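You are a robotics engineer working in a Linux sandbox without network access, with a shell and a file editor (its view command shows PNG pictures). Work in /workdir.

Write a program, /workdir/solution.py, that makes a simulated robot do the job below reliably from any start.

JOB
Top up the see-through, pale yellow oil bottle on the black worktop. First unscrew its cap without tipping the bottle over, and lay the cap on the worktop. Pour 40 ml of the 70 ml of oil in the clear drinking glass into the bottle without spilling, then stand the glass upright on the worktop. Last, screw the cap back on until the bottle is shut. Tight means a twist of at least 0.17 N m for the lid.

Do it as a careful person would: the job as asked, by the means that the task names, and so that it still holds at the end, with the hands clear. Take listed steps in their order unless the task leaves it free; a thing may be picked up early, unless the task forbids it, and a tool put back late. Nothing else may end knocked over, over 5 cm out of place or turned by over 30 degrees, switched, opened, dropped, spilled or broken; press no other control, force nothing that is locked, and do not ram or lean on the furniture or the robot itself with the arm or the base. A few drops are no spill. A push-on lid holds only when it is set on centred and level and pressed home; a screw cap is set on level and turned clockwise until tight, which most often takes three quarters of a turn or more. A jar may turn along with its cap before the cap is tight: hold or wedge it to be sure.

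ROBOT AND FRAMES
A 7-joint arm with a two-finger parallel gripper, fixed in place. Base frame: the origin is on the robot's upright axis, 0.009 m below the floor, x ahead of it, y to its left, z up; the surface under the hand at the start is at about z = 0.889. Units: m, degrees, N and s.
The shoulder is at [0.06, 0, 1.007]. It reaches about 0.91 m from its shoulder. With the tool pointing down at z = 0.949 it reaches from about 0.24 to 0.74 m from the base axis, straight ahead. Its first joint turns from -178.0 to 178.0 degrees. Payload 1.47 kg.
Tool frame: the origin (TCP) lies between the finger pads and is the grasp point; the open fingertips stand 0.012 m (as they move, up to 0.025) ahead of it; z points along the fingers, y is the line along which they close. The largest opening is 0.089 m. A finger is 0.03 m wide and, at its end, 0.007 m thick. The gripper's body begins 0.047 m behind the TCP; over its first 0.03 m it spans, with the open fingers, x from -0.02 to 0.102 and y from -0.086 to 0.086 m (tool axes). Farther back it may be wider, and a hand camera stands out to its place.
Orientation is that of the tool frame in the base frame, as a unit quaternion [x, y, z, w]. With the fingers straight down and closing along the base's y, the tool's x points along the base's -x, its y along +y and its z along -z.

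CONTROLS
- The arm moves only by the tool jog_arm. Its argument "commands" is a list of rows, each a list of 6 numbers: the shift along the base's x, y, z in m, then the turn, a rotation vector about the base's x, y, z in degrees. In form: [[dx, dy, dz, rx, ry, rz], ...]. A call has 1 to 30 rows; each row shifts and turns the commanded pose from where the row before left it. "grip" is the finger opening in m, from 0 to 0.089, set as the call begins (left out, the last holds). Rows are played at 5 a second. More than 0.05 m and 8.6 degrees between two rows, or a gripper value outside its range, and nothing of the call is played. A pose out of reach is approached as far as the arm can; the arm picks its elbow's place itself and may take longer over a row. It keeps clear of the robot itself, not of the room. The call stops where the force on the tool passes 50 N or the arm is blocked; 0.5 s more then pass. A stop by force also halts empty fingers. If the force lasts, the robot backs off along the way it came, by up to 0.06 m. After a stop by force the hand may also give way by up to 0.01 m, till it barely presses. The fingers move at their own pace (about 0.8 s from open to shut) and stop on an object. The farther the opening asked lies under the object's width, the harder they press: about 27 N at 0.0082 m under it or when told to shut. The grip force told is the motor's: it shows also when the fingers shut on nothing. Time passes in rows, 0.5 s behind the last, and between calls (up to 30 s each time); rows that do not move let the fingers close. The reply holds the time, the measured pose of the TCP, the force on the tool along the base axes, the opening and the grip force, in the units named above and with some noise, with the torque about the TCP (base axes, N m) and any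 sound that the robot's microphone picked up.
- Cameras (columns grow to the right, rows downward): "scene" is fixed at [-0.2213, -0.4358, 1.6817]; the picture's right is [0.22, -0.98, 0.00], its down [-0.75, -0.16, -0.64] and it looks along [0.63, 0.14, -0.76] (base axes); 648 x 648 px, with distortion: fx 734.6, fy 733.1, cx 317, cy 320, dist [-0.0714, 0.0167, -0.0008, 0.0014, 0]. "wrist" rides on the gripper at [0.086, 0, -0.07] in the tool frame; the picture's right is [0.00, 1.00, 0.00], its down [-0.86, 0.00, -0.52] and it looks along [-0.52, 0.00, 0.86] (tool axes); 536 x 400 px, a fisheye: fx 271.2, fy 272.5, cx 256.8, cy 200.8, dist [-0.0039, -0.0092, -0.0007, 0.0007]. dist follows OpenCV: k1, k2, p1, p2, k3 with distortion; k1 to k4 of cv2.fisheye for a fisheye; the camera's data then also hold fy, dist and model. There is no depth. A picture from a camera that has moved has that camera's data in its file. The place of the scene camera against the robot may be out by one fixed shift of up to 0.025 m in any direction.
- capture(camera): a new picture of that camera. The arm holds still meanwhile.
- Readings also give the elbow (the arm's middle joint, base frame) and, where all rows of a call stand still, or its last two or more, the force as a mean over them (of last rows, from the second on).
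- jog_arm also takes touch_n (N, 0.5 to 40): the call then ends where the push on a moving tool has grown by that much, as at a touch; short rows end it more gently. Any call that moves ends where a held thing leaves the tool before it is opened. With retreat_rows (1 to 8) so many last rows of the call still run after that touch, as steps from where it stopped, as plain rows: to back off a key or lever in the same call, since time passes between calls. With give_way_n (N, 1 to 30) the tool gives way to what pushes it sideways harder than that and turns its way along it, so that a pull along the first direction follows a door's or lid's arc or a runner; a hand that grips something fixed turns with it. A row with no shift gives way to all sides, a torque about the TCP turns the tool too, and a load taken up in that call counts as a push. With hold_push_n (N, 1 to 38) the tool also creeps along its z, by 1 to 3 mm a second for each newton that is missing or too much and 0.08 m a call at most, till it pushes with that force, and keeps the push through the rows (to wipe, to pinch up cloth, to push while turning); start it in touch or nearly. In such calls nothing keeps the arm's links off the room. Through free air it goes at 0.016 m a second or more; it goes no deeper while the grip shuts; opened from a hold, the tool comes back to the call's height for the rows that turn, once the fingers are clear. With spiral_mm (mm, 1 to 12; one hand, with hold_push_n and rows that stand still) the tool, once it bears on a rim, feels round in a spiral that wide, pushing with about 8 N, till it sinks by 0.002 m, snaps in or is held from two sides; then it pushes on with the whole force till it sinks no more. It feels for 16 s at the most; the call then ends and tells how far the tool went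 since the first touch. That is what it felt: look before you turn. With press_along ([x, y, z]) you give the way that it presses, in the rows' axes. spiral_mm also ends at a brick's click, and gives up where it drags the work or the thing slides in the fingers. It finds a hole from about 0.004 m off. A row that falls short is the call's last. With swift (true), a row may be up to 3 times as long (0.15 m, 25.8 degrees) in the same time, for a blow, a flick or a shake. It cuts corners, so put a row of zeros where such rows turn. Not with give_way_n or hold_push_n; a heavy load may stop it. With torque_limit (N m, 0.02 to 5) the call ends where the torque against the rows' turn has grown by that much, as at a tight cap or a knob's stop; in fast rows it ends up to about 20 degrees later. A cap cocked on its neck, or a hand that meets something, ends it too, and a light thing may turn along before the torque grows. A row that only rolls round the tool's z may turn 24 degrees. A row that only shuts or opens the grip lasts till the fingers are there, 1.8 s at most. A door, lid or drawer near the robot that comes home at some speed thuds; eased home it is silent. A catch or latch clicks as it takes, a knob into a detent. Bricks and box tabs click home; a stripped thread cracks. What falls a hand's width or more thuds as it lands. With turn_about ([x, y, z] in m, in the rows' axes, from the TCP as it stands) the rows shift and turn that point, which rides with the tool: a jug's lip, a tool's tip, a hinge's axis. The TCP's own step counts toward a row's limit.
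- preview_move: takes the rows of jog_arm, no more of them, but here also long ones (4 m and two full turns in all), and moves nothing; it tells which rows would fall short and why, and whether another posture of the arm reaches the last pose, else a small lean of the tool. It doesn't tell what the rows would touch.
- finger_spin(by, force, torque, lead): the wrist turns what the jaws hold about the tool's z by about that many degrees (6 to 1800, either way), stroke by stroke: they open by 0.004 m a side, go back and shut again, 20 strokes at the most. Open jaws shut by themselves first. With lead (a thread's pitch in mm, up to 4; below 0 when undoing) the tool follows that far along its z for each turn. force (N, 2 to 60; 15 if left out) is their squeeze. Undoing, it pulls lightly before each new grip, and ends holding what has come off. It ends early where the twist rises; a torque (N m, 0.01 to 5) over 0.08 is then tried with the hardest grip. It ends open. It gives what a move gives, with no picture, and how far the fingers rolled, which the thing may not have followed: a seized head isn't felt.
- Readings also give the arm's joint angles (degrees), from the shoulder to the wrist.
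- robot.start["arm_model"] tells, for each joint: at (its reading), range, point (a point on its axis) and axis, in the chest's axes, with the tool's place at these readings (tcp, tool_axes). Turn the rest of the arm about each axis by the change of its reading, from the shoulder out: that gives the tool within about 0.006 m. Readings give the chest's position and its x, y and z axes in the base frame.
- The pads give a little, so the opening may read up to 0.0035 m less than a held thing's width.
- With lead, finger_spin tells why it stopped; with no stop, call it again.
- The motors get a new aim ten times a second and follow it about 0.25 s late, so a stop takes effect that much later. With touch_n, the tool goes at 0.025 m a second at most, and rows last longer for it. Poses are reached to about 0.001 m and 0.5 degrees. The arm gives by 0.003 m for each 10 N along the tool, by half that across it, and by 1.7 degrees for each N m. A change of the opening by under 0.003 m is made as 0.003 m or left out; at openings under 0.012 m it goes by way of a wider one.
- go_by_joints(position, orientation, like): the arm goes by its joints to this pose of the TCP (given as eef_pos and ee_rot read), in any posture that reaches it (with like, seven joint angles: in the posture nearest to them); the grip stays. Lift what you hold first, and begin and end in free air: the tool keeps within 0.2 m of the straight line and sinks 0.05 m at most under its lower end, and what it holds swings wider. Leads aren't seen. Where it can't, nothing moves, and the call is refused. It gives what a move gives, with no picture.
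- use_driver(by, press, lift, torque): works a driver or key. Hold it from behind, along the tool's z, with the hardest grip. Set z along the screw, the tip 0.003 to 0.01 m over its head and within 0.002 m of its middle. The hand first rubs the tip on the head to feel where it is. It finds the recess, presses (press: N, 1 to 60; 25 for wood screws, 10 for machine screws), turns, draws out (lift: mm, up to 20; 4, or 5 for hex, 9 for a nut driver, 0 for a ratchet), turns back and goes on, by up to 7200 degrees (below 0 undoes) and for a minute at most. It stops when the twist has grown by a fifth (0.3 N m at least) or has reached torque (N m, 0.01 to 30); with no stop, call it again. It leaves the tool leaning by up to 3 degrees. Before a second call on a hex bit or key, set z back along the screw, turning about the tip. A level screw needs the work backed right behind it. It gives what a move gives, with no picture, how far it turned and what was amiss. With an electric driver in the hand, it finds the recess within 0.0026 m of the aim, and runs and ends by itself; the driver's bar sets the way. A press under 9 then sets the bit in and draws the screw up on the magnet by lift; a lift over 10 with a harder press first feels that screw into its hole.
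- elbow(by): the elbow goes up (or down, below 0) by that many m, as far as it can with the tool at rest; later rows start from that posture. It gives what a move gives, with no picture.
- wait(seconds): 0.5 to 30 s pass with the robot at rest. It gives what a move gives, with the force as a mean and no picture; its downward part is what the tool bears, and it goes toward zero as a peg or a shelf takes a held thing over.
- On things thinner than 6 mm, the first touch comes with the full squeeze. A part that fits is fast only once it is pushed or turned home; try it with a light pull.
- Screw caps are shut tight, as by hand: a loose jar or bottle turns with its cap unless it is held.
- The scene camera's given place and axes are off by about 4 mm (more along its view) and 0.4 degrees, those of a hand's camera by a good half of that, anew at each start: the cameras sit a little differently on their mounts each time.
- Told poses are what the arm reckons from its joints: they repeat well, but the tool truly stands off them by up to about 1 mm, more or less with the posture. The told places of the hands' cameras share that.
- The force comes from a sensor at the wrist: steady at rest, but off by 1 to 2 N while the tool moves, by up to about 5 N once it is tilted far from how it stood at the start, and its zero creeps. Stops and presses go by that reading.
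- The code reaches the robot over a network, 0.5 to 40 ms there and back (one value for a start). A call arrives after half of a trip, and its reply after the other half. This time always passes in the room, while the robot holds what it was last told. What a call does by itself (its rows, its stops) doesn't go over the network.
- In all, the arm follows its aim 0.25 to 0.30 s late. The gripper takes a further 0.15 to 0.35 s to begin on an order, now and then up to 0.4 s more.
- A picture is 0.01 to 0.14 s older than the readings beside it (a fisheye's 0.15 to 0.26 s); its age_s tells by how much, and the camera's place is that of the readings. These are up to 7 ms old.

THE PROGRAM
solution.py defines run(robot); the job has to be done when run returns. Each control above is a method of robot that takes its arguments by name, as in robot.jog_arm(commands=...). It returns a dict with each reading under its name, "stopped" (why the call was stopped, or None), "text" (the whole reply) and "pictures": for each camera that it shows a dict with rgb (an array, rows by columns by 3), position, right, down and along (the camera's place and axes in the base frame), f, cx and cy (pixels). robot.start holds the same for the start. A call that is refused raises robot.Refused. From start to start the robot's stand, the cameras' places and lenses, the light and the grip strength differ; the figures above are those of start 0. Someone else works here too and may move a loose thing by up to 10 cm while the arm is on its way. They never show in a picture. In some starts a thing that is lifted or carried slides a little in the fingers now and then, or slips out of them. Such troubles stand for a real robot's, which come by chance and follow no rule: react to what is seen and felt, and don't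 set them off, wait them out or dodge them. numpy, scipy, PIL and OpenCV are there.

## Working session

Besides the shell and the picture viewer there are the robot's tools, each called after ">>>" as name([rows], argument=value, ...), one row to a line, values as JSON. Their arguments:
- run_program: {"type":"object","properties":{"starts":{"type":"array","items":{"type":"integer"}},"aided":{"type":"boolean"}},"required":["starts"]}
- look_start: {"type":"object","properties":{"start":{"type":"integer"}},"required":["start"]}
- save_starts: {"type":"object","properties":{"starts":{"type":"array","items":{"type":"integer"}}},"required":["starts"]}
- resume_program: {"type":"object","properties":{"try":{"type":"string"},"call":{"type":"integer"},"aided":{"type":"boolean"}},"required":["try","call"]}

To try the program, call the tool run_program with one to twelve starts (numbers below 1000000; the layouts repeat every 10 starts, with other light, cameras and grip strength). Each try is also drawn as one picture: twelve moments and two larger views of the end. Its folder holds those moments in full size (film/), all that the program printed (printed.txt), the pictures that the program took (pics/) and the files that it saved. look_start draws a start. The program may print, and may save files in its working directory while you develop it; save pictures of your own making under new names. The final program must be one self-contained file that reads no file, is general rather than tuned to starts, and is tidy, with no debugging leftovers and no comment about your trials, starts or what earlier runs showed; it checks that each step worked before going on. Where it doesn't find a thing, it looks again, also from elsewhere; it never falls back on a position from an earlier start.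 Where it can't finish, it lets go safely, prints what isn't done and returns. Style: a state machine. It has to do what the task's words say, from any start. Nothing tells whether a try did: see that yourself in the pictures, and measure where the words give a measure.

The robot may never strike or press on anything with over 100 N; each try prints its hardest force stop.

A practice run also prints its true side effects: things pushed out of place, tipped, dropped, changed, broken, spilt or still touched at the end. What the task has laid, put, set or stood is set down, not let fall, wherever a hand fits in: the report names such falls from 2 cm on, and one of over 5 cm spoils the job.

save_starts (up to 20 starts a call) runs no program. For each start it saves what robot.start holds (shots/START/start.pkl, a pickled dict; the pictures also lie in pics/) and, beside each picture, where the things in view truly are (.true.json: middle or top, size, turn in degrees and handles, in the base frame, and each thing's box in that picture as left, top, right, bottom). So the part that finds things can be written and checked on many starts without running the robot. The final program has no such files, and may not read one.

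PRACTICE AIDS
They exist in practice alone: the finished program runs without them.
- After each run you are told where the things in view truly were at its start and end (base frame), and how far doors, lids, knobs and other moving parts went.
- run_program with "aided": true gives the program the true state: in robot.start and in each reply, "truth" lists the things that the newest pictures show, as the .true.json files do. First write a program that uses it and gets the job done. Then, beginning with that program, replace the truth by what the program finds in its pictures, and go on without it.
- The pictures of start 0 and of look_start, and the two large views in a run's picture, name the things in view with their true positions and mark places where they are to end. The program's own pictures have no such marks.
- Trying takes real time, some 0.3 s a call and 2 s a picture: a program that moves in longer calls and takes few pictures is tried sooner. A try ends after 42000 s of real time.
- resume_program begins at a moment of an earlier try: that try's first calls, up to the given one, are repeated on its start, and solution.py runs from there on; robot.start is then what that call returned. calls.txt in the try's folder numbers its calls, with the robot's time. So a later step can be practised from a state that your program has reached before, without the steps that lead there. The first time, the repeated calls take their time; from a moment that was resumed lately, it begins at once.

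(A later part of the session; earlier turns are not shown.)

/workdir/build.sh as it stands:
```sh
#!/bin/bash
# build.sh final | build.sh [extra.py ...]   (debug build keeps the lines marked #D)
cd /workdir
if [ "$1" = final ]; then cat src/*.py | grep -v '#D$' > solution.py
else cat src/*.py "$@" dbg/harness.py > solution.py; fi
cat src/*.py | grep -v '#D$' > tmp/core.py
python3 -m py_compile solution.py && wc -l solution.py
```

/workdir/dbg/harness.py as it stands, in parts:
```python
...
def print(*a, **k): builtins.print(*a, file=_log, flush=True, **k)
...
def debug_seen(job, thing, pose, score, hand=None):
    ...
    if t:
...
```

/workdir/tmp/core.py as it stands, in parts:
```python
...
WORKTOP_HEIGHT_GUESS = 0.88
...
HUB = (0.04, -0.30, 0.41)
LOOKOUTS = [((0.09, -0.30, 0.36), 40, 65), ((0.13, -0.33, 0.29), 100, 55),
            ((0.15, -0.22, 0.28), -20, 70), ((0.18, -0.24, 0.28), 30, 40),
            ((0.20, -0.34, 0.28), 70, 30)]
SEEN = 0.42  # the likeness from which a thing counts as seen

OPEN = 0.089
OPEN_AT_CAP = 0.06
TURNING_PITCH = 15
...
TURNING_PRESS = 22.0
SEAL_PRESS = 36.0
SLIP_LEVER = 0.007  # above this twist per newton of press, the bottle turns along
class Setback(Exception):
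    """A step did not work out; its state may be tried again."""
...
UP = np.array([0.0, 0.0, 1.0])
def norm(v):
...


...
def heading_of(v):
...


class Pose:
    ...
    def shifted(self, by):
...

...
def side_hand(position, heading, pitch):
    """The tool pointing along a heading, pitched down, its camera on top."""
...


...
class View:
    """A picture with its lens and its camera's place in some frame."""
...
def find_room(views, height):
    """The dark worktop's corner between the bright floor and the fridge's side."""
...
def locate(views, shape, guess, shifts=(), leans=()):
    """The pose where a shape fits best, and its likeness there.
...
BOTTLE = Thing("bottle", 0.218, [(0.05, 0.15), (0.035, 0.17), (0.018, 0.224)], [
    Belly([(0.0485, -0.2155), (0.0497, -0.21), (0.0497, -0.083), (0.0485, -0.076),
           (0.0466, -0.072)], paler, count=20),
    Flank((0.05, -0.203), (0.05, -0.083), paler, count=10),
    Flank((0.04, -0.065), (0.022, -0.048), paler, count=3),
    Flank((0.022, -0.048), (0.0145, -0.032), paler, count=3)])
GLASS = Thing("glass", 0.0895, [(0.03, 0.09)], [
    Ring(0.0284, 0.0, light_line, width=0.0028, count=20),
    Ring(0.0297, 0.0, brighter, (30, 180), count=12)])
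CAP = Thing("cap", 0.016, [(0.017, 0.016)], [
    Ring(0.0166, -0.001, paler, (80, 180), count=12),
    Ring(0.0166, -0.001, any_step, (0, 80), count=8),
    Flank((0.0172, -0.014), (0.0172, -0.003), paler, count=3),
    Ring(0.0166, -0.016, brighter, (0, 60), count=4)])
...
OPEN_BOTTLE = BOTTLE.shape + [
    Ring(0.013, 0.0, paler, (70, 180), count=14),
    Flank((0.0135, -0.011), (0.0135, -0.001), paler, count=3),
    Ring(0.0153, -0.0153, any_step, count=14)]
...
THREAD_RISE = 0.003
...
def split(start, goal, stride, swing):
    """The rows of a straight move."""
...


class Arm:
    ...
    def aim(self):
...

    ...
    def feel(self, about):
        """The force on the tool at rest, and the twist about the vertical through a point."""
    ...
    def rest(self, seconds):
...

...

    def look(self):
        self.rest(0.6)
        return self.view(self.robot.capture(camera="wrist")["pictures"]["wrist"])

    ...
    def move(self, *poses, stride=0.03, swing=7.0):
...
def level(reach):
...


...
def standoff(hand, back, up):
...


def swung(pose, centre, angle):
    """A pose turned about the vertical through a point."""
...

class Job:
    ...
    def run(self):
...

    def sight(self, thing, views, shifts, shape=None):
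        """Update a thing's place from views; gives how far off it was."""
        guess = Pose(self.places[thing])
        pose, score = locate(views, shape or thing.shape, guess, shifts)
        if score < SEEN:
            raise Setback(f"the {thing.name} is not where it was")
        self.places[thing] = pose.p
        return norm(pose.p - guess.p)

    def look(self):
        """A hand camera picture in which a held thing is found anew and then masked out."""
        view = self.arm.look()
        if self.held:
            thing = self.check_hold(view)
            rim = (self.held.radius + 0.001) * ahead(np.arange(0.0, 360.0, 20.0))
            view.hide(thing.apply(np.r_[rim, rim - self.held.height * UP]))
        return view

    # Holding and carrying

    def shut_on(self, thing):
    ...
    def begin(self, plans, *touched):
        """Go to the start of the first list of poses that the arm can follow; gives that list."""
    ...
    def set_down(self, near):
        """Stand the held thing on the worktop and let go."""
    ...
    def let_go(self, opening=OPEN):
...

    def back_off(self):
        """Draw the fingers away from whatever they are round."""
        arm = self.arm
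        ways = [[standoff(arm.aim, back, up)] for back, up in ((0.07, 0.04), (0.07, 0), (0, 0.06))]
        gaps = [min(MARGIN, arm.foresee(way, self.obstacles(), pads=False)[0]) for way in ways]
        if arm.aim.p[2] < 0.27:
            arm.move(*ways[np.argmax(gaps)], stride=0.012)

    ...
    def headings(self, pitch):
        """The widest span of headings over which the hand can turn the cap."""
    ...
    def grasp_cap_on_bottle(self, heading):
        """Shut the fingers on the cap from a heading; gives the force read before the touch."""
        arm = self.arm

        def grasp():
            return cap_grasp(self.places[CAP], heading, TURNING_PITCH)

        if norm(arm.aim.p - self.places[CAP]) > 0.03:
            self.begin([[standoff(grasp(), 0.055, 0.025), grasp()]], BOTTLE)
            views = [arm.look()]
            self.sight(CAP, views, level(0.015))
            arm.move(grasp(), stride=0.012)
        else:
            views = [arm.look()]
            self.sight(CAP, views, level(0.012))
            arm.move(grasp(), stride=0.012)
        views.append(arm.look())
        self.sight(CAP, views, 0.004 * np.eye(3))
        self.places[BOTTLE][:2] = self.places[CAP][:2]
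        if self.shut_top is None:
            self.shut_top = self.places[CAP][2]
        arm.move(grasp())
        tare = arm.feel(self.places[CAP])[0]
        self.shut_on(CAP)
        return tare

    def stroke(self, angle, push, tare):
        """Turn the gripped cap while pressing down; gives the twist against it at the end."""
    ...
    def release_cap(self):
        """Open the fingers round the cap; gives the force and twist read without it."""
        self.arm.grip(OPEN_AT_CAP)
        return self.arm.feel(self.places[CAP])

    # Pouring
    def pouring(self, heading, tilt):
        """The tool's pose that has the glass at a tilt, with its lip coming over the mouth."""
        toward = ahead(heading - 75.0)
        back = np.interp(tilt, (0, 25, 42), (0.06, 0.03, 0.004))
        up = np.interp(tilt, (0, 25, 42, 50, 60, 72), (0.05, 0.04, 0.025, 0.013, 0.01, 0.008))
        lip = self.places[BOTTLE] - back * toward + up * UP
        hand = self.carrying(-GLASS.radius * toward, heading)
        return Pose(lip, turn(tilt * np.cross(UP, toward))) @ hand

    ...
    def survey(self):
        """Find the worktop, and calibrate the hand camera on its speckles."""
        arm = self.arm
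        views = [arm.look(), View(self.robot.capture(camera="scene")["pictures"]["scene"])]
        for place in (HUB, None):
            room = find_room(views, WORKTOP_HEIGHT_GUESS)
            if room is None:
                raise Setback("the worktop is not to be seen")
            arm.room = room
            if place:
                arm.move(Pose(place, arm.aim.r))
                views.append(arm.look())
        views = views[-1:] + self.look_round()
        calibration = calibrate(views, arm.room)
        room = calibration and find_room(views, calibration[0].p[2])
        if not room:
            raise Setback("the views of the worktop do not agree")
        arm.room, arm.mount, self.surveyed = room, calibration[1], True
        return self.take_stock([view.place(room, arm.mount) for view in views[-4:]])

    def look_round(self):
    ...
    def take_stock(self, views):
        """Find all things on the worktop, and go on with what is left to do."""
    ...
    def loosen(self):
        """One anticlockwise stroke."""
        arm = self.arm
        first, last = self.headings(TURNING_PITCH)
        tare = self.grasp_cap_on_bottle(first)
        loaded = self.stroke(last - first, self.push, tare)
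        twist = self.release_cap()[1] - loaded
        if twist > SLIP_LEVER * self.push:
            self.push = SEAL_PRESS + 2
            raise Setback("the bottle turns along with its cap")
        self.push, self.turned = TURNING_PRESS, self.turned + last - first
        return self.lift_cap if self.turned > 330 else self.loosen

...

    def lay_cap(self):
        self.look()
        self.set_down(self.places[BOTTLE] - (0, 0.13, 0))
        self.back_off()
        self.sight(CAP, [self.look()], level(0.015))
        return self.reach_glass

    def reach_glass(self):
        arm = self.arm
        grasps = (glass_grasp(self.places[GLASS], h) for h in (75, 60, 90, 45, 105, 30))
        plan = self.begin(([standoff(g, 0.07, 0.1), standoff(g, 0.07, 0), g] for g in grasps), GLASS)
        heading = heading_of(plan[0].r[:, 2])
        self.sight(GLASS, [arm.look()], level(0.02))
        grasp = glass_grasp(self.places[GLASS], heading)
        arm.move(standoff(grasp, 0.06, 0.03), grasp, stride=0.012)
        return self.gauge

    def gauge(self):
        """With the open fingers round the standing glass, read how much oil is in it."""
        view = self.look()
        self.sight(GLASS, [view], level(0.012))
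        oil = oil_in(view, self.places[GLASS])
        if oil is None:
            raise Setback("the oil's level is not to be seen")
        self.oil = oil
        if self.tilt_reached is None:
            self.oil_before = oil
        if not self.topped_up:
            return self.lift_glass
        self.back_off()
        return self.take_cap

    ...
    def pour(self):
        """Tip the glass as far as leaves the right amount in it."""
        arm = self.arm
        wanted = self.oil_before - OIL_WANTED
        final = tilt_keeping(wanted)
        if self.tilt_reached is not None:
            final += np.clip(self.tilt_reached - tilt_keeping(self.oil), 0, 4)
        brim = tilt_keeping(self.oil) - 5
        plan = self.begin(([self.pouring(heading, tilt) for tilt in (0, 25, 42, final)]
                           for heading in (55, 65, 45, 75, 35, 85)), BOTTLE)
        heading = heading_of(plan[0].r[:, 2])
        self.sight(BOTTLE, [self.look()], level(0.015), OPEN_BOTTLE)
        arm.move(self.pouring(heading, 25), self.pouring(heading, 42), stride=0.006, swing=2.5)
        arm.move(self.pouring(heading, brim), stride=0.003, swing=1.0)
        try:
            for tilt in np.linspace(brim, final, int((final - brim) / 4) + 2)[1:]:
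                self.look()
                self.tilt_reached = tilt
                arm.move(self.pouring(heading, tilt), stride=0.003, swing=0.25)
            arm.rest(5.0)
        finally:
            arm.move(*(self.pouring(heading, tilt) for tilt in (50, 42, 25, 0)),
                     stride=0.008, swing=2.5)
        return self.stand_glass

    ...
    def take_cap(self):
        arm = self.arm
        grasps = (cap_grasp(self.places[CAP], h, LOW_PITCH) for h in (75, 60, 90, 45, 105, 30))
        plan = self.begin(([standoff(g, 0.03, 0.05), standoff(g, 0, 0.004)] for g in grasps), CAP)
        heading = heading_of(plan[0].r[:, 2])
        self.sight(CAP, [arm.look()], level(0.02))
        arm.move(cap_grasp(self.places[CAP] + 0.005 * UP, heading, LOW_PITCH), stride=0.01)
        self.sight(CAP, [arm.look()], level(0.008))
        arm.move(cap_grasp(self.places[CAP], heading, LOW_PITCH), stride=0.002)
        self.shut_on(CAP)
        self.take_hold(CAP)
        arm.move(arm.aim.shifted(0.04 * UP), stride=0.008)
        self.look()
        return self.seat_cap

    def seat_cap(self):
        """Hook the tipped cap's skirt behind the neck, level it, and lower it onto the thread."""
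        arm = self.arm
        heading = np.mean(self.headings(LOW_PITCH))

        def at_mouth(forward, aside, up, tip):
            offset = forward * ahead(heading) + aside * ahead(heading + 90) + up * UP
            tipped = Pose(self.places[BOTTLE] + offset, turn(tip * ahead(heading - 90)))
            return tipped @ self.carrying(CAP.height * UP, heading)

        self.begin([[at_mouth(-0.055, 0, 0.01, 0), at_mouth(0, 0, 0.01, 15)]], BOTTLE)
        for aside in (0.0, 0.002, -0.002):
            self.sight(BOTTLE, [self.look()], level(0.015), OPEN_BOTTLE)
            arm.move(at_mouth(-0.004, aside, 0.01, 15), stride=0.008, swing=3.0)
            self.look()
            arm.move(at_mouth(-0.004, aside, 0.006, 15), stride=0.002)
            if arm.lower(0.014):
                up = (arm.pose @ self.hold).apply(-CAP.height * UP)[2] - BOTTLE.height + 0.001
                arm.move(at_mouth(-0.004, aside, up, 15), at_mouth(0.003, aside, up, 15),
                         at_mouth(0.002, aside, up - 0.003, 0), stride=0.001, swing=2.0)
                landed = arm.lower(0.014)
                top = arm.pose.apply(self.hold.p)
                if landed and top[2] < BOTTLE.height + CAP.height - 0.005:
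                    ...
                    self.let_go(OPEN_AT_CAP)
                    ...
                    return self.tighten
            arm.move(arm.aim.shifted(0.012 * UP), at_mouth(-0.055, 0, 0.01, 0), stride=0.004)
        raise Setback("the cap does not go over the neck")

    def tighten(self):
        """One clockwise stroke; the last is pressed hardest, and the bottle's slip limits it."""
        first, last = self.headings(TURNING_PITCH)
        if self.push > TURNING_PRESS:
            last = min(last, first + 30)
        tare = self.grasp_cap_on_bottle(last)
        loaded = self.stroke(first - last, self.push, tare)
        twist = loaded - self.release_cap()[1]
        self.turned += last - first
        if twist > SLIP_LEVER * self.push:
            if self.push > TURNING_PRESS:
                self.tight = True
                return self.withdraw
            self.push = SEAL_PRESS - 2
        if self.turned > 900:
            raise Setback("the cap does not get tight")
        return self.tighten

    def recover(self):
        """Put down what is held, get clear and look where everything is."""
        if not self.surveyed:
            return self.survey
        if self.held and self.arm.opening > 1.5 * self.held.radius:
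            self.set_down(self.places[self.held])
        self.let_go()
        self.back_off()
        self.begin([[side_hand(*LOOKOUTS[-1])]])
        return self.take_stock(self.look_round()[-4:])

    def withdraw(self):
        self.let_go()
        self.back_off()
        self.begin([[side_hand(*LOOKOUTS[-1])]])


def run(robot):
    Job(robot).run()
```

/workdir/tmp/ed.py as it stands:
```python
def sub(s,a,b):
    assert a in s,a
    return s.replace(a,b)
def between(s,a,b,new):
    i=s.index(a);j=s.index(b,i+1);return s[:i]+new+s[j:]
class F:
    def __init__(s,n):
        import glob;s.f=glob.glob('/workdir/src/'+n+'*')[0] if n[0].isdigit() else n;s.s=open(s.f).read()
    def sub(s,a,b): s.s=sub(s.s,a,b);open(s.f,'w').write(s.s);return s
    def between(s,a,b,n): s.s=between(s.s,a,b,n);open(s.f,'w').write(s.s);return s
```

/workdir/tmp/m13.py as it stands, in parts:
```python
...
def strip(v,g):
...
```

```bash
cd /workdir && cat > tmp/p1.py <<'E'
from ed import *
f=F('50')
f.between('    def sight(self','    def look(self)','''    def sight(self, thing, views, shifts, shape=None):
        """Refine a thing's place from views; gives its likeness there."""
        pose, score = locate(views, shape or thing.shape, Pose(self.places[thing]), shifts)
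        debug_seen(self, thing, pose, score)  #D
        if score < SEEN:
            raise Setback(f"the {thing.name} is not where it was")
        self.places[thing] = pose.p
        return score

    def find(self, thing, shape=None):
        """Make sure that a thing still stands in its place before going near; gives the view."""
        view, shape = self.look(), shape or thing.shape
        score = self.sight(thing, [view], level(0.015), shape)
        pose, elsewhere = locate([view], shape, Pose(self.places[thing]), level(0.11))
        if elsewhere > score + 0.06 and norm(pose.p - self.places[thing]) > 0.005:
            debug_seen(self, thing, pose, elsewhere)  #D
            raise Setback(f"the {thing.name} has been moved")
        return view

''')
f.sub('''    def back_off(self):''','''    def get_clear(self):
        """Put down what is held, and take the hand up to a lookout."""
        if self.held and self.arm.opening > 1.5 * self.held.radius:
            self.set_down(CAP_SPOT if self.held is CAP else self.places[GLASS])
        self.let_go()
        self.back_off()
        self.begin([side_hand(*lookout)] for lookout in LOOKOUTS[::-1])

    def back_off(self):''')
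f.between('        if norm(arm.aim.p - self.places[CAP]) > 0.03:','        self.places[BOTTLE][:2] = self.places[CAP][:2]','''        if norm(arm.aim.p - self.places[CAP]) > 0.03:
            self.begin(([standoff(grasp(), back, 0.03), grasp()] for back in STANDOFFS), BOTTLE)
            self.find(BOTTLE)
            arm.move(standoff(grasp(), 0.05, 0.02), stride=0.012)
        first_view = self.find(CAP)
        arm.move(grasp(), stride=0.012)
        self.sight(CAP, [first_view, arm.look()], 0.004 * np.eye(3))
''')
f.sub("(0.05, 0.04, 0.025, 0.013, 0.01, 0.008)","(0.05, 0.04, 0.025, 0.012, 0.0085, 0.0065)")
f.between('        views = [arm.look(), View(','        views = views[-1:] + self.look_round()','''        views = [arm.look(), View(self.robot.capture(camera="scene")["pictures"]["scene"])]
        for place in (HUB, None):
            room = find_room(views, WORKTOP_HEIGHT_GUESS)
            if room is None:
                arm.move(swung(arm.aim, arm.aim.p, 40.0))
                raise Setback("the worktop is not to be seen from here")
            arm.room = room
            if place:
                arm.move(Pose(place, arm.aim.r))
                views.append(arm.look())
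''')
f.sub("for view in views[-4:]])","for view in views[1:]])")
f.between('    def lay_cap','    def reach_glass','''    def lay_cap(self):
        self.look()
        self.set_down(CAP_SPOT)
        self.back_off()
        self.find(CAP)
        return self.take_cap if self.topped_up else self.reach_glass

''')
f.sub("self.sight(GLASS, [arm.look()], level(0.02))","self.find(GLASS)")
f.sub("        if self.tilt_reached is None:\n            self.oil_before = oil","        if self.oil_before is None:\n            self.oil_before = oil")
f.between('        plan = self.begin(([self.pouring','        arm.move(self.pouring(heading, 25)','''        plan = self.begin(
            ([standoff(self.pouring(heading, 0), back, 0)]
             + [self.pouring(heading, tilt) for tilt in (0, 25, 42, final)]
             for back, heading in itertools.product((0.06, 0), (55, 65, 45, 75, 35, 85))), BOTTLE)
        heading = heading_of(plan[0].r[:, 2])
        self.find(BOTTLE, OPEN_BOTTLE)
        arm.move(self.pouring(heading, 0), stride=0.01)
        self.find(BOTTLE, OPEN_BOTTLE)
''')
f.sub("                self.tilt_reached = tilt\n","").sub("            arm.rest(5.0)\n","            arm.rest(5.0)\n            self.tilt_reached = final\n")
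f.sub("self.sight(CAP, [arm.look()], level(0.02))","self.find(CAP)")
f.sub("[standoff(g, 0.03, 0.05), standoff(g, 0, 0.004)]","[standoff(g, 0.03, 0.07), standoff(g, 0, 0.004)]")
f.between('        self.begin([[at_mouth(-0.055','            arm.move(at_mouth(-0.004, aside, 0.01, 15)','''        self.begin(([at_mouth(-back, 0, 0.01, 0), at_mouth(0, 0, 0.01, 15)] for back in STANDOFFS),
                   BOTTLE)
        self.find(BOTTLE, OPEN_BOTTLE)
        for aside in (0.0, 0.002, -0.002):
            arm.move(at_mouth(-0.06, 0, 0.01, 0), stride=0.01)
            self.find(BOTTLE, OPEN_BOTTLE)
''')
f.sub("            arm.move(arm.aim.shifted(0.012 * UP), at_mouth(-0.055, 0, 0.01, 0), stride=0.004)","            arm.move(arm.aim.shifted(0.016 * UP), stride=0.004)")
f.between('    def tighten','def run(robot)','''    def tighten(self):
        """One clockwise stroke; the last ones are pressed hard, and the bottle's slip limits them."""
        first, last = self.headings(TURNING_PITCH)
        sealing = self.push > TURNING_PRESS
        if sealing:
            last = min(last, first + 35)
        tare = self.grasp_cap_on_bottle(last)
        twist = self.stroke(first - last, self.push, tare) - self.release_cap()
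        self.turned += last - first
        print('   twist', twist, 'push', self.push, 'turned', self.turned, 'rise', self.places[CAP][2] - self.shut_top)  #D
        binds = twist > SLIP_LEVER * self.push
        if binds and sealing:
            if self.turned < 200 and self.places[CAP][2] > self.shut_top + THREAD_RISE / 2:
                print("The cap sits cocked on the neck; it comes off again.")
                self.turned = 0.0
                return self.loosen
            self.tight = True
            return self.withdraw
        if binds or self.turned > 230:
            self.push = SEAL_PRESS - 2
        if self.turned > 900:
            raise Setback("the cap does not get tight")
        return self.tighten

    def recover(self):
        """Get clear, and look where everything is now."""
        if not self.surveyed:
            return self.survey
        self.get_clear()
        return self.take_stock(self.look_round())

    def withdraw(self):
        if self.surveyed:
            self.get_clear()
        self.arm.look(); debug_seen(self, CAP, Pose(self.places[CAP]), 0)  #D


''')
f.sub('''gives the force and twist read without it."""''','''gives the twist read without it."""''').sub("        return self.arm.feel(self.places[CAP])\n","        return self.arm.feel(self.places[CAP])[1]\n").sub("self.release_cap()[1] - loaded","self.release_cap() - loaded")
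F('00').sub("OPEN = 0.089\n","CAP_SPOT = (0.33, -0.23, 0.0)\nSTANDOFFS = (0.13, 0.09, 0.055)  # how far off the bottle the hand first stops, if it can\n\nOPEN = 0.089\n")
E
cd tmp && python3 p1.py && cd .. && echo "DEBUG_SETBACKS = 3" > dbg/sb3.py && ./build.sh dbg/sb3.py && cat > tmp/brief.sh <<'E'
#!/bin/bash
# brief.sh N : condensed logs of the last N tries
for d in $(ls -d /workdir/runs/* | tail -${1:-1}); do echo "== $(basename $d)"; python3 - $d/log.txt <<'P'
import sys,re
o=[];worst={}
for l in open(sys.argv[1]):
    l=l.strip()
    m=re.match(r'(\d+) (seen|held) (\w+) .* s([\d.]+)(?: err \[(.*?)\])?',l)
    if m:
        if float(m[4])>0:
            k=m[2]+' '+m[3];e=max(abs(float(x)) for x in m[5].split()) if m[5] else 0
            if e<100: w=worst.setdefault(k,[1,0,0,0]);w[:2]=min(w[:2],[float(m[4]),int(m[1])]);w[2:]=max(w[2:],[e,int(m[1])])
        last=m[1];continue
    if re.match(r'\d+ (turn|lift)|elbow|oil score|mount|landed',l):continue
    m=re.match(r'twist (\S+) push (\S+)',l)
    if m:o.append(f'{float(m[1]):.2f}/{float(m[2]):.0f}');continue
    m=re.match(r'\[(\w+)\] call (\d+)',l)
    if m:
        if not any(x.startswith('['+m[1]) for x in [y for y in o if y[0]=='['][-1:]):o.append(f'[{m[1]}@{m[2]}]')
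        continue
    m=re.match(r'oil (\S+) poured (\S+)',l)
    if m:o.append(f'oil {float(m[1]):.1f}');continue
    m=re.match(r'\d+ landed (\[.*?\])',l)
    if m:o.append('landed'+' '.join(m[1].split()));continue
    o.append('slid@'+last if l=='SLID' else '<'+l[:140]+'>')
print(' '.join(o));print('   min score@call/max err@call:','; '.join(f'{k} {w[0]}@{w[1]}/{w[2]}@{w[3]}' for k,w in worst.items()))
P
done
E
chmod +x tmp/brief.sh; tmp/brief.sh 1
```

```text
1399 solution.py
== 020_start2
[gauge@267] oil 28.2 [take_cap@270] [seat_cap@286] landed[-0.0009 0.3249 -0.093 0.2246] [tighten@297] 0.03/22 0.06/22 0.07/22 -0.05/22 0.17/22 0.26/34 [withdraw@449] <The bottle is shut, with 42 ml poured in.> <calls 454 clock None cpu 2>
   min score@call/max err@call: seen glass 0.55@269/0.4@269; seen cap 0.56@299/1.2@376; held cap 0.66@292/0.9@289; seen bottle 0.48@289/0.5@289
```

>>> run_program(starts=[0,3,4,5,6,7], aided=true)

```text
start 0: the program ran to its end; ended at 695 s after 463 calls; force stops 0; side effects: none; picture: runs/021_start0/film.png
truly, at the start (base frame, m): olive oil bottle middle [0.543, -0.42, 0.998], turned -51.0 degrees; table glass middle [0.268, -0.436, 0.934], turned -51.0 degrees; end worktop top [0.309, -0.483, 0.889], turned -141.0 degrees; souvenir magnet middle [0.474, -0.011, 1.285], turned -141.0 degrees; round magnet middle [0.548, 0.051, 1.251], turned -141.0 degrees; wooden lid middle [0.446, -0.267, 0.978], turned -51.0 degrees; palm magnet middle [0.558, 0.056, 1.335], turned -141.0 degrees; lid middle [0.543, -0.42, 1.102], turned -51.0 degrees; round magnet middle [0.555, 0.057, 1.192], turned -141.0 degrees
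truly, at the end (base frame, m): olive oil bottle middle [0.543, -0.414, 0.998], turned -49.0 degrees; table glass middle [0.266, -0.435, 0.934], turned -49.0 degrees; end worktop top [0.309, -0.483, 0.889], turned -141.0 degrees; lid middle [0.543, -0.414, 1.102], turned 45.0 degrees; wooden lid middle [0.446, -0.267, 0.978], turned -51.0 degrees; salt crock middle [0.446, -0.267, 0.926], turned -51.0 degrees; kitchen top drawer middle [0.384, -0.434, 0.777], slid to 0.0 (shut 0.0, open 0.405)
truly, parts that move: kitchen top drawer slides from 0 (shut) to 405 (open) mm: 0 at the start, 0 to 0 on the way, 0 at the end; kitchen upper drawer slides from 0 (shut) to 405 (open) mm: 0 at the start, 0 to 0 on the way, 0 at the end; kitchen lower drawer slides from 0 (shut) to 405 (open) mm: 0 at the start, 0 to 0 on the way, 0 at the end

start 3: the program ran to its end; ended at 656 s after 444 calls; force stops 0; side effects: none; picture: runs/021_start3/film.png
truly, at the start (base frame, m): olive oil bottle middle [0.641, -0.301, 0.999], turned -42.0 degrees; table glass middle [0.372, -0.363, 0.935], turned -42.0 degrees; end worktop top [0.42, -0.403, 0.89], turned -132.0 degrees; souvenir magnet middle [0.504, 0.09, 1.286], turned -132.0 degrees; calendar magnet middle [0.509, 0.096, 1.192], turned -132.0 degrees; round magnet middle [0.567, 0.164, 1.253], turned -132.0 degrees; palm magnet middle [0.575, 0.171, 1.337], turned -132.0 degrees; round magnet middle [0.573, 0.171, 1.193], turned -132.0 degrees; wooden lid middle [0.519, -0.166, 0.979], turned -42.0 degrees
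truly, at the end (base frame, m): olive oil bottle middle [0.647, -0.305, 0.999], turned -42.0 degrees; table glass middle [0.371, -0.361, 0.935], turned -41.0 degrees; end worktop top [0.42, -0.403, 0.89], turned -132.0 degrees; lid middle [0.647, -0.305, 1.103], turned 37.0 degrees; wooden lid middle [0.519, -0.166, 0.979], turned -42.0 degrees; salt crock middle [0.519, -0.166, 0.927], turned -42.0 degrees; kitchen top drawer middle [0.486, -0.342, 0.779], slid to 0.0 (shut 0.0, open 0.405)
truly, parts that move: kitchen top drawer slides from 0 (shut) to 405 (open) mm: 0 at the start, 0 to 0 on the way, 0 at the end; kitchen upper drawer slides from 0 (shut) to 405 (open) mm: 0 at the start, 0 to 0 on the way, 0 at the end; kitchen lower drawer slides from 0 (shut) to 405 (open) mm: 0 at the start, 0 to 0 on the way, 0 at the end

start 4: the program ran to its end; ended at 689 s after 474 calls; force stops 0; side effects: none; picture: runs/021_start4/film.png
truly, at the start (base frame, m): olive oil bottle middle [0.393, 0.501, 0.984], turned 39.0 degrees; table glass middle [0.408, 0.225, 0.92], turned 39.0 degrees; end worktop top [0.456, 0.266, 0.875], turned -51.0 degrees; souvenir magnet middle [-0.016, 0.432, 1.272], turned -51.0 degrees; calendar magnet middle [-0.02, 0.438, 1.178], turned -51.0 degrees; palm magnet middle [-0.083, 0.516, 1.322], turned -51.0 degrees; round magnet middle [-0.084, 0.513, 1.179], turned -51.0 degrees; lid middle [0.393, 0.501, 1.089], turned 39.0 degrees; wooden lid middle [0.24, 0.404, 0.964], turned 39.0 degrees
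truly, at the end (base frame, m): olive oil bottle middle [0.397, 0.507, 0.984], turned 4.0 degrees; table glass middle [0.411, 0.222, 0.92], turned 39.0 degrees; end worktop top [0.456, 0.266, 0.875], turned -51.0 degrees; lid middle [0.397, 0.507, 1.089], turned 102.0 degrees; wooden lid middle [0.24, 0.404, 0.964], turned 39.0 degrees; salt crock middle [0.24, 0.404, 0.913], turned 39.0 degrees; kitchen top drawer middle [0.407, 0.342, 0.764], slid to 0.0 (shut 0.0, open 0.405)
truly, parts that move: kitchen top drawer slides from 0 (shut) to 405 (open) mm: 0 at the start, 0 to 0 on the way, 0 at the end; kitchen upper drawer slides from 0 (shut) to 405 (open) mm: 0 at the start, 0 to 0 on the way, 0 at the end; kitchen lower drawer slides from 0 (shut) to 405 (open) mm: 0 at the start, 0 to 0 on the way, 0 at the end

start 5: the program ran to its end; ended at 658 s after 439 calls; force stops 0; side effects: none; picture: runs/021_start5/film.png
truly, at the start (base frame, m): olive oil bottle middle [0.249, 0.594, 0.98], turned 51.0 degrees; table glass middle [0.324, 0.328, 0.916], turned 51.0 degrees; end worktop top [0.362, 0.378, 0.871], turned -39.0 degrees
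truly, at the end (base frame, m): olive oil bottle middle [0.248, 0.599, 0.98], turned 53.0 degrees; table glass middle [0.322, 0.326, 0.916], turned 53.0 degrees; end worktop top [0.362, 0.378, 0.871], turned -39.0 degrees; lid middle [0.248, 0.599, 1.085], turned 119.0 degrees; wooden lid middle [0.12, 0.466, 0.96], turned 51.0 degrees; salt crock middle [0.12, 0.466, 0.909], turned 51.0 degrees; kitchen top drawer middle [0.297, 0.442, 0.76], slid to 0.0 (shut 0.0, open 0.405)
truly, parts that move: kitchen top drawer slides from 0 (shut) to 405 (open) mm: 0 at the start, 0 to 0 on the way, 0 at the end; kitchen upper drawer slides from 0 (shut) to 405 (open) mm: 0 at the start, 0 to 0 on the way, 0 at the end; kitchen lower drawer slides from 0 (shut) to 405 (open) mm: 0 at the start, 0 to 0 on the way, 0 at the end

start 6: the program ran to its end; ended at 661 s after 454 calls; force stops 0; side effects: none; picture: runs/021_start6/film.png
truly, at the start (base frame, m): olive oil bottle middle [0.303, 0.629, 0.999], turned 48.0 degrees; table glass middle [0.364, 0.36, 0.935], turned 48.0 degrees; end worktop top [0.405, 0.409, 0.89], turned -42.0 degrees; souvenir magnet middle [-0.088, 0.493, 1.286], turned -42.0 degrees; calendar magnet middle [-0.094, 0.498, 1.192], turned -42.0 degrees; village magnet middle [-0.107, 0.509, 1.447], turned -42.0 degrees; round magnet middle [-0.162, 0.556, 1.253], turned -42.0 degrees; palm magnet middle [-0.169, 0.564, 1.337], turned -42.0 degrees; round magnet middle [-0.169, 0.562, 1.193], turned -42.0 degrees; village magnet middle [-0.106, 0.509, 1.539], turned -42.0 degrees; round magnet middle [-0.208, 0.597, 1.244], turned -42.0 degrees; flower magnet middle [-0.186, 0.58, 1.489], turned -42.0 degrees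; round magnet middle [-0.096, 0.497, 1.612], turned -42.0 degrees; round magnet middle [-0.147, 0.543, 1.585], turned -42.0 degrees; flower magnet middle [-0.261, 0.646, 1.328], turned -42.0 degrees; freezer door middle [-0.241, 0.669, 1.397], turned to -0.0 degrees (shut 0.0, open 110.0)
truly, at the end (base frame, m): olive oil bottle middle [0.296, 0.63, 0.999], turned 24.0 degrees; table glass middle [0.362, 0.359, 0.935], turned 48.0 degrees; end worktop top [0.405, 0.409, 0.89], turned -42.0 degrees; lid middle [0.296, 0.63, 1.103], turned 90.0 degrees; wooden lid middle [0.168, 0.508, 0.979], turned 48.0 degrees; salt crock middle [0.168, 0.508, 0.927], turned 48.0 degrees; kitchen top drawer middle [0.343, 0.475, 0.779], slid to 0.0 (shut 0.0, open 0.405)
truly, parts that move: freezer door turns from 0 (shut) to 110 (open) degrees: -0 at the start, -0 to -0 on the way, -0 at the end; kitchen top drawer slides from 0 (shut) to 405 (open) mm: 0 at the start, 0 to 0 on the way, 0 at the end; kitchen upper drawer slides from 0 (shut) to 405 (open) mm: 0 at the start, 0 to 0 on the way, 0 at the end; kitchen lower drawer slides from 0 (shut) to 405 (open) mm: 0 at the start, 0 to 0 on the way, 0 at the end

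start 7: the program ran to its end; ended at 627 s after 439 calls; force stops 0; side effects: none; picture: runs/021_start7/film.png
truly, at the start (base frame, m): olive oil bottle middle [0.345, 0.545, 0.981], turned 44.0 degrees; table glass middle [0.387, 0.272, 0.917], turned 44.0 degrees; end worktop top [0.431, 0.317, 0.872], turned -46.0 degrees; wooden lid middle [0.202, 0.434, 0.961], turned 44.0 degrees
truly, at the end (base frame, m): olive oil bottle middle [0.346, 0.549, 0.981], turned 46.0 degrees; table glass middle [0.388, 0.267, 0.917], turned 47.0 degrees; end worktop top [0.431, 0.317, 0.872], turned -46.0 degrees; lid middle [0.346, 0.549, 1.085], turned 120.0 degrees; wooden lid middle [0.202, 0.434, 0.961], turned 44.0 degrees; salt crock middle [0.202, 0.434, 0.909], turned 44.0 degrees; kitchen top drawer middle [0.374, 0.388, 0.761], slid to 0.0 (shut 0.0, open 0.405)
truly, parts that move: kitchen top drawer slides from 0 (shut) to 405 (open) mm: 0 at the start, 0 to 0 on the way, 0 at the end; kitchen upper drawer slides from 0 (shut) to 405 (open) mm: 0 at the start, 0 to 0 on the way, 0 at the end; kitchen lower drawer slides from 0 (shut) to 405 (open) mm: 0 at the start, 0 to 0 on the way, 0 at the end
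```

```bash
cd /workdir; tmp/brief.sh 6
```

```text
== 021_start0
[survey@0] [loosen@21] 0.07/36 -0.01/22 0.02/22 0.02/22 -0.02/22 0.01/22 [lift_cap@193] [lay_cap@214] [reach_glass@228] [gauge@233] oil 70.2 [lift_glass@235] [pour@243] slid@253 slid@256 slid@272 [stand_glass@273] [gauge@279] oil 29.8 [take_cap@282] [seat_cap@297] slid@300 landed[-0. 0.3233 -0.0945 0.2344] landed[-0.0004 0.3216 -0.0916 0.2249] [tighten@322] 0.01/22 -0.01/22 0.00/22 0.04/22 0.29/34 [withdraw@458] <The bottle is shut, with 40 ml poured in.> <calls 463 clock None cpu 62>
   min score@call/max err@call: seen bottle 0.5@303/3.6@303; seen glass 0.55@281/2.0@235; seen crock 0.61@21/4.4@21; seen cap 0.52@324/3.6@379; held cap 0.69@216/2.5@317; held glass 0.48@247/2.2@250
== 021_start3
[survey@0] [loosen@21] 0.09/36 0.06/22 0.02/22 0.04/22 0.02/22 0.04/22 [lift_cap@190] [lay_cap@211] [reach_glass@225] [gauge@230] oil 70.9 [lift_glass@232] slid@240 [pour@240] [stand_glass@271] [gauge@277] oil 29.2 [take_cap@280] [seat_cap@295] landed[-0.0008 0.326 -0.0971 0.2245] [tighten@309] 0.04/22 0.04/22 0.01/22 0.05/22 0.26/34 [withdraw@439] <The bottle is shut, with 42 ml poured in.> <calls 444 clock None cpu 55>
   min score@call/max err@call: seen bottle 0.47@301/2.3@247; seen glass 0.56@279/0.8@21; seen crock 0.6@21/3.7@21; seen cap 0.57@311/2.4@21; held cap 0.64@213/1.2@301; held glass 0.5@269/1.5@247
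== 021_start4
[survey@0] [loosen@21] 0.09/36 -0.00/22 0.04/22 0.05/22 0.03/22 -0.01/22 [lift_cap@185] [lay_cap@206] [reach_glass@221] [gauge@226] oil 70.9 [lift_glass@228] [pour@236] slid@254 [stand_glass@265] slid@268 [gauge@271] oil 27.9 [take_cap@274] [seat_cap@289] landed[-0.0011 0.326 -0.095 0.2249] [tighten@312] 0.02/22 -0.01/22 0.04/22 0.03/22 0.20/34 0.29/34 [withdraw@469] <The bottle is shut, with 43 ml poured in.> <calls 474 clock None cpu 48>
   min score@call/max err@call: seen bottle 0.46@295/2.2@24; seen glass 0.66@273/1.3@225; seen crock 0.62@21/3.2@21; seen cap 0.55@21/1.5@27; held cap 0.61@208/1.6@292; held glass 0.5@264/1.3@239
== 021_start5
[survey@0] [loosen@21] 0.05/36 0.07/22 -0.00/22 0.03/22 0.07/22 -0.00/22 [lift_cap@187] [lay_cap@208] [reach_glass@228] [gauge@233] oil 70.9 [lift_glass@235] [pour@243] slid@247 slid@262 slid@272 [stand_glass@274] [gauge@280] oil 29.5 [take_cap@283] [seat_cap@298] slid@301 landed[-0.0004 0.3234 -0.0924 0.2246] [tighten@312] 0.05/22 0.02/22 0.01/22 -0.04/22 0.29/34 [withdraw@434] <The bottle is shut, with 41 ml poured in.> <calls 439 clock None cpu 53>
   min score@call/max err@call: seen bottle 0.5@304/2.6@24; seen glass 0.62@282/1.1@235; seen crock 0.62@21/4.0@21; seen cap 0.52@314/2.2@113; held cap 0.65@210/0.7@304; held glass 0.5@272/1.4@265
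== 021_start6
[survey@0] [loosen@18] -0.00/36 0.03/22 0.06/22 0.00/22 0.00/22 0.02/22 [lift_cap@181] [lay_cap@202] [reach_glass@216] [gauge@221] oil 70.5 [lift_glass@223] [pour@231] slid@241 slid@247 slid@250 slid@260 [stand_glass@261] [gauge@267] oil 28.9 [take_cap@270] [seat_cap@285] landed[-0. 0.3157 -0.098 0.2248] [tighten@299] -0.04/22 0.01/22 0.06/22 -0.03/22 0.19/34 0.24/34 [withdraw@449] <The bottle is shut, with 42 ml poured in.> <calls 454 clock None cpu 45>
   min score@call/max err@call: seen bottle 0.43@291/1.4@288; seen glass 0.62@223/1.0@269; seen crock 0.6@18/3.3@18; seen cap 0.45@301/2.3@83; held cap 0.59@204/1.5@294; held glass 0.45@260/1.4@253
== 021_start7
[survey@0] [loosen@21] 0.10/36 -0.01/22 0.00/22 0.04/22 0.05/22 0.01/22 [lift_cap@183] [lay_cap@204] [reach_glass@221] [gauge@226] oil 70.2 [lift_glass@228] [pour@236] slid@255 slid@261 [stand_glass@266] [gauge@272] oil 31.2 [take_cap@275] [seat_cap@290] landed[-0.0009 0.3219 -0.097 0.2246] [tighten@304] 0.02/22 0.03/22 -0.00/22 0.04/22 0.25/34 [withdraw@434] <The bottle is shut, with 39 ml poured in.> <calls 439 clock None cpu 48>
   min score@call/max err@call: seen bottle 0.47@296/2.0@24; seen glass 0.68@274/1.2@233; seen crock 0.61@21/3.1@21; seen cap 0.51@387/2.2@162; held cap 0.63@206/1.1@215; held glass 0.49@265/3.3@255
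```

```bash
cd /workdir; for s in 0 4; do echo == $s; sed -n '/\[take_cap/,/\[tighten/p' runs/021_start$s/log.txt | cut -c1-120; done; for s in 0 3 4 5 6 7; do echo "$s: $(sed -n '/\[tighten/,$p' runs/021_start$s/log.txt | grep -o 'rel [0-9]*' | uniq | tr '\n' ' ') | $(sed -n '1,/\[lay_cap/p' runs/021_start$s/log.txt | grep -o 'rel [0-9]*' | uniq | tr -d 'rel' | tr '\n' ' ')"; done; grep -h "seen bottle" runs/021_start*/log.txt | cut -c1-80
```

```text
== 0
[take_cap] call 282 t 441.4 wall 1877
   286 seen cap [ 330.3 -232.    16. ] s0.87 err [ 0.1 -2.1 -0. ] tilt 0.0/0 yaw -25.0 rel 23.0
   289 seen cap [ 330.7 -231.9   16. ] s0.86 err [ 0.4 -2.  -0. ] tilt 0.0/0 yaw -25.0 rel 23.0
   294 seen cap [ 330.6 -231.7   16. ] s0.75 err [ 0.3 -1.9 -0. ] tilt 0.0/0 yaw -25.0 rel 23.0
   297 held cap [-6.1  0.8  8.7] s0.75 err [ 0.8 -2.2  0.1] tilt 0.0/0 yaw -25.0 rel 23.0
[seat_cap] call 297 t 459.7 wall 1907
   300 held cap [-7.   0.3  7.6] s0.69 err [ 1.2 -2.   0.1] tilt 0.1/2 yaw -43.0 rel 5.0
   SLID
   300 seen bottle [321.1 -94.9 218. ] s0.51 err [ 1.1 -1.2 -0. ] tilt 0.0/0 yaw -48.0
   303 held cap [-6.9  0.6  7.7] s0.73 err [ 1.  -2.2  0.7] tilt 0.1/2 yaw -43.0 rel 5.0
   303 seen bottle [321.4 -97.2 218. ] s0.50 err [ 1.5 -3.6 -0. ] tilt 0.0/0 yaw -48.0
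   306 held cap [-6.9  0.5  7.7] s0.74 err [ 1.5 -2.2  0.2] tilt 15.0/13 yaw -44.0 rel 4.0
   310 landed [-0.      0.3233 -0.0945  0.2344] p [320.7 -98.1 243.7] F [ 0.4  0.1 -0.3] Mz 0.04 op 0.0331 J [ -82.   11
   314 held cap [-6.8  0.6  7.9] s0.74 err [ 1.3 -2.3  0.8] tilt 0.5/3 yaw -43.0 rel 5.0
   314 seen bottle [321.9 -95.  218. ] s0.50 err [ 2.7 -2.  -0. ] tilt 0.0/0 yaw -48.0
   317 held cap [-6.7  0.9  8. ] s0.75 err [ 2.  -2.5  0.2] tilt 14.4/12 yaw -44.0 rel 4.0
   321 landed [-0.0004  0.3216 -0.0916  0.2249] p [318.9 -95.3 234.2] F [0.4 0.2 0.3] Mz 0.01 op 0.0331 J [ -79.   11.  
[tighten] call 322 t 499.1 wall 1989
== 4
[take_cap] call 274 t 415.2 wall 1799
   278 seen cap [ 331.7 -235.7   16. ] s0.87 err [-0.3 -1.3  1.2] tilt 0.0/0 yaw 68.0 rel 27.0
   281 seen cap [ 332.  -235.4   16. ] s0.86 err [-0.  -1.1  1.2] tilt 0.0/0 yaw 68.0 rel 27.0
   286 seen cap [ 333.3 -235.9   16. ] s0.77 err [ 0.4 -0.9  1.2] tilt 0.0/0 yaw 67.0 rel 26.0
   289 held cap [-4.3  0.3 10.7] s0.78 err [-0.1 -0.6  0.9] tilt 0.0/0 yaw 67.0 rel 26.0
[seat_cap] call 289 t 433.2 wall 1829
   292 held cap [-4.3  0.7 10.7] s0.71 err [ 0.1 -1.6  0.6] tilt 0.2/0 yaw 49.0 rel 8.0
   292 seen bottle [326.6 -98.1 218. ] s0.51 err [-0.2  0.1  1.2] tilt 0.0/0 yaw 41.0
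   295 held cap [-4.1  0.8 10.9] s0.73 err [-0.2 -1.1  0.8] tilt 0.2/0 yaw 49.0 rel 8.0
   295 seen bottle [327.5 -97.4 218. ] s0.46 err [0.7 0.8 1.2] tilt 0.0/0 yaw 41.0
   298 held cap [-4.2  0.5 10.7] s0.71 err [-1.1 -1.4  0.5] tilt 14.7/15 yaw 48.0 rel 7.0
   304 held cap [-4.3  0.4 10.6] s0.71 err [-0.5 -0.7  0.4] tilt 0.3/0 yaw 49.0 rel 8.0
   304 seen bottle [327.8 -98.1 218. ] s0.46 err [1.  0.1 1.2] tilt 0.0/0 yaw 41.0
   307 held cap [-4.3  1.  10.7] s0.71 err [-0.2 -1.1  0.5] tilt 14.7/15 yaw 48.0 rel 7.0
   311 landed [-0.0011  0.326  -0.095   0.2249] p [ 321.1 -101.6  232.9] F [-0.6 -0.3  1.2] Mz -0.06 op 0.0332 J [  13. 
[tighten] call 312 t 467.0 wall 1897
0: rel 5 rel 305 rel 246 rel 186 rel 126 rel 94  |  0  57  116  176  236  298  2 
3: rel 349 rel 289 rel 230 rel 170 rel 110 rel 79  |  0  60  118  178  237  299  350  349 
4: rel 7 rel 308 rel 248 rel 188 rel 128 rel 97 rel 98  |  0  59  118  177  236  300  8  9 
5: rel 336 rel 276 rel 217 rel 156 rel 97 rel 66  |  0  58  117  177  235  293  346 
6: rel 337 rel 277 rel 217 rel 157 rel 98 rel 66  |  0  55  114  172  230  287  342 
7: rel 344 rel 284 rel 224 rel 164 rel 105 rel 74  |  0  59  119  179  237  296  357 
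   21 seen bottle [318.6 -95.4 218. ] s0.66 err [ 0.9 -2.2 -0. ] tilt 0.0/0 yaw 
   24 seen bottle [317.7 -95.5 218. ] s0.67 err [-0.  -2.3 -0. ] tilt 0.0/0 yaw 
   247 seen bottle [321.7 -96.  218. ] s0.60 err [ 1.7 -2.4 -0. ] tilt 0.0/0 yaw
   250 seen bottle [322.3 -95.5 218. ] s0.60 err [ 2.3 -1.9 -0. ] tilt 0.0/0 yaw
   253 seen bottle [321.8 -95.5 218. ] s0.53 err [ 1.8 -1.8 -0. ] tilt 0.0/0 yaw
   300 seen bottle [321.1 -94.9 218. ] s0.51 err [ 1.1 -1.2 -0. ] tilt 0.0/0 yaw
   303 seen bottle [321.4 -97.2 218. ] s0.50 err [ 1.5 -3.6 -0. ] tilt 0.0/0 yaw
   314 seen bottle [321.9 -95.  218. ] s0.50 err [ 2.7 -2.  -0. ] tilt 0.0/0 yaw
   21 seen bottle [319.6 -98.1 218. ] s0.65 err [-0.6 -0.9 -0.2] tilt 0.0/0 yaw 
   24 seen bottle [319.6 -99.  218. ] s0.64 err [-0.6 -1.7 -0.2] tilt 0.0/0 yaw 
   244 seen bottle [325.9 -99.9 218. ] s0.57 err [ 2.2 -0.4 -0.2] tilt 0.0/0 yaw
   247 seen bottle [326.  -99.9 218. ] s0.62 err [ 2.3 -0.4 -0.2] tilt 0.0/0 yaw
   250 seen bottle [ 324.8 -100.4  218. ] s0.54 err [ 1.1 -0.9 -0.2] tilt 0.0/0 
   298 seen bottle [324.1 -98.7 218. ] s0.51 err [ 0.4  0.8 -0.2] tilt 0.0/0 yaw
   301 seen bottle [324.9 -99.3 218. ] s0.47 err [ 1.3  0.3 -0.2] tilt 0.0/0 yaw
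   21 seen bottle [320.5 -95.2 218. ] s0.67 err [-0.2 -0.6  1.2] tilt 0.0/0 yaw 
   24 seen bottle [318.4 -96.3 218. ] s0.68 err [-2.2 -1.7  1.2] tilt 0.0/0 yaw 
   239 seen bottle [328.3 -99.3 218. ] s0.58 err [ 1.5 -1.1  1.2] tilt 0.0/0 yaw
   242 seen bottle [328.2 -98.7 218. ] s0.62 err [ 1.4 -0.5  1.2] tilt 0.0/0 yaw
   245 seen bottle [327.7 -98.8 218. ] s0.54 err [ 0.9 -0.7  1.2] tilt 0.0/0 yaw
   292 seen bottle [326.6 -98.1 218. ] s0.51 err [-0.2  0.1  1.2] tilt 0.0/0 yaw
   295 seen bottle [327.5 -97.4 218. ] s0.46 err [0.7 0.8 1.2] tilt 0.0/0 yaw 41
   304 seen bottle [327.8 -98.1 218. ] s0.46 err [1.  0.1 1.2] tilt 0.0/0 yaw 41
   21 seen bottle [319.7 -97.3 218. ] s0.65 err [-1.1 -0.1  0.1] tilt 0.0/0 yaw 
   24 seen bottle [318.2 -98.2 218. ] s0.67 err [-2.6 -1.   0.1] tilt 0.0/0 yaw 
   247 seen bottle [322.  -95.3 218. ] s0.60 err [ 0.9 -0.9  0.1] tilt 0.0/0 yaw
   250 seen bottle [322.4 -94.7 218. ] s0.63 err [ 1.3 -0.3  0.1] tilt 0.0/0 yaw
   253 seen bottle [321.3 -94.8 218. ] s0.54 err [ 0.2 -0.4  0.1] tilt 0.0/0 yaw
   301 seen bottle [321.  -93.7 218. ] s0.51 err [-0.1  0.6  0.1] tilt 0.0/0 yaw
   304 seen bottle [321.9 -94.3 218. ] s0.50 err [0.8 0.  0.1] tilt 0.0/0 yaw 58
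   18 seen bottle [ 316.9 -102.   218. ] s0.64 err [-0.8 -0.2  0.2] tilt 0.0/0 y
   21 seen bottle [ 316.4 -102.1  218. ] s0.65 err [-1.3 -0.3  0.2] tilt 0.0/0 y
   235 seen bottle [ 315.3 -101.3  218. ] s0.55 err [-1.1 -1.   0.2] tilt 0.0/0 
   238 seen bottle [ 316.5 -101.   218. ] s0.58 err [ 0.2 -0.7  0.2] tilt 0.0/0 
   241 seen bottle [ 315.9 -100.7  218. ] s0.55 err [-0.5 -0.4  0.2] tilt 0.0/0 
   288 seen bottle [315.3 -98.9 218. ] s0.48 err [-1.   1.4  0.2] tilt 0.0/0 yaw
   291 seen bottle [315.5 -99.8 218. ] s0.43 err [-0.9  0.5  0.2] tilt 0.0/0 yaw
   21 seen bottle [ 318.4 -100.4  218. ] s0.66 err [-0.9 -0.3 -0.3] tilt 0.0/0 y
   24 seen bottle [ 317.3 -100.5  218. ] s0.67 err [-2.  -0.4 -0.3] tilt 0.0/0 y
   240 seen bottle [321.  -99.2 218. ] s0.59 err [ 1.1  0.2 -0.3] tilt 0.0/0 yaw
   243 seen bottle [321.4 -98.2 218. ] s0.60 err [ 1.4  1.2 -0.3] tilt 0.0/0 yaw
   246 seen bottle [320.3 -97.7 218. ] s0.54 err [ 0.4  1.7 -0.3] tilt 0.0/0 yaw
   293 seen bottle [319.4 -97.9 218. ] s0.49 err [-0.5  1.5 -0.3] tilt 0.0/0 yaw
   296 seen bottle [321.2 -97.8 218. ] s0.47 err [ 1.3  1.6 -0.3] tilt 0.0/0 yaw
```

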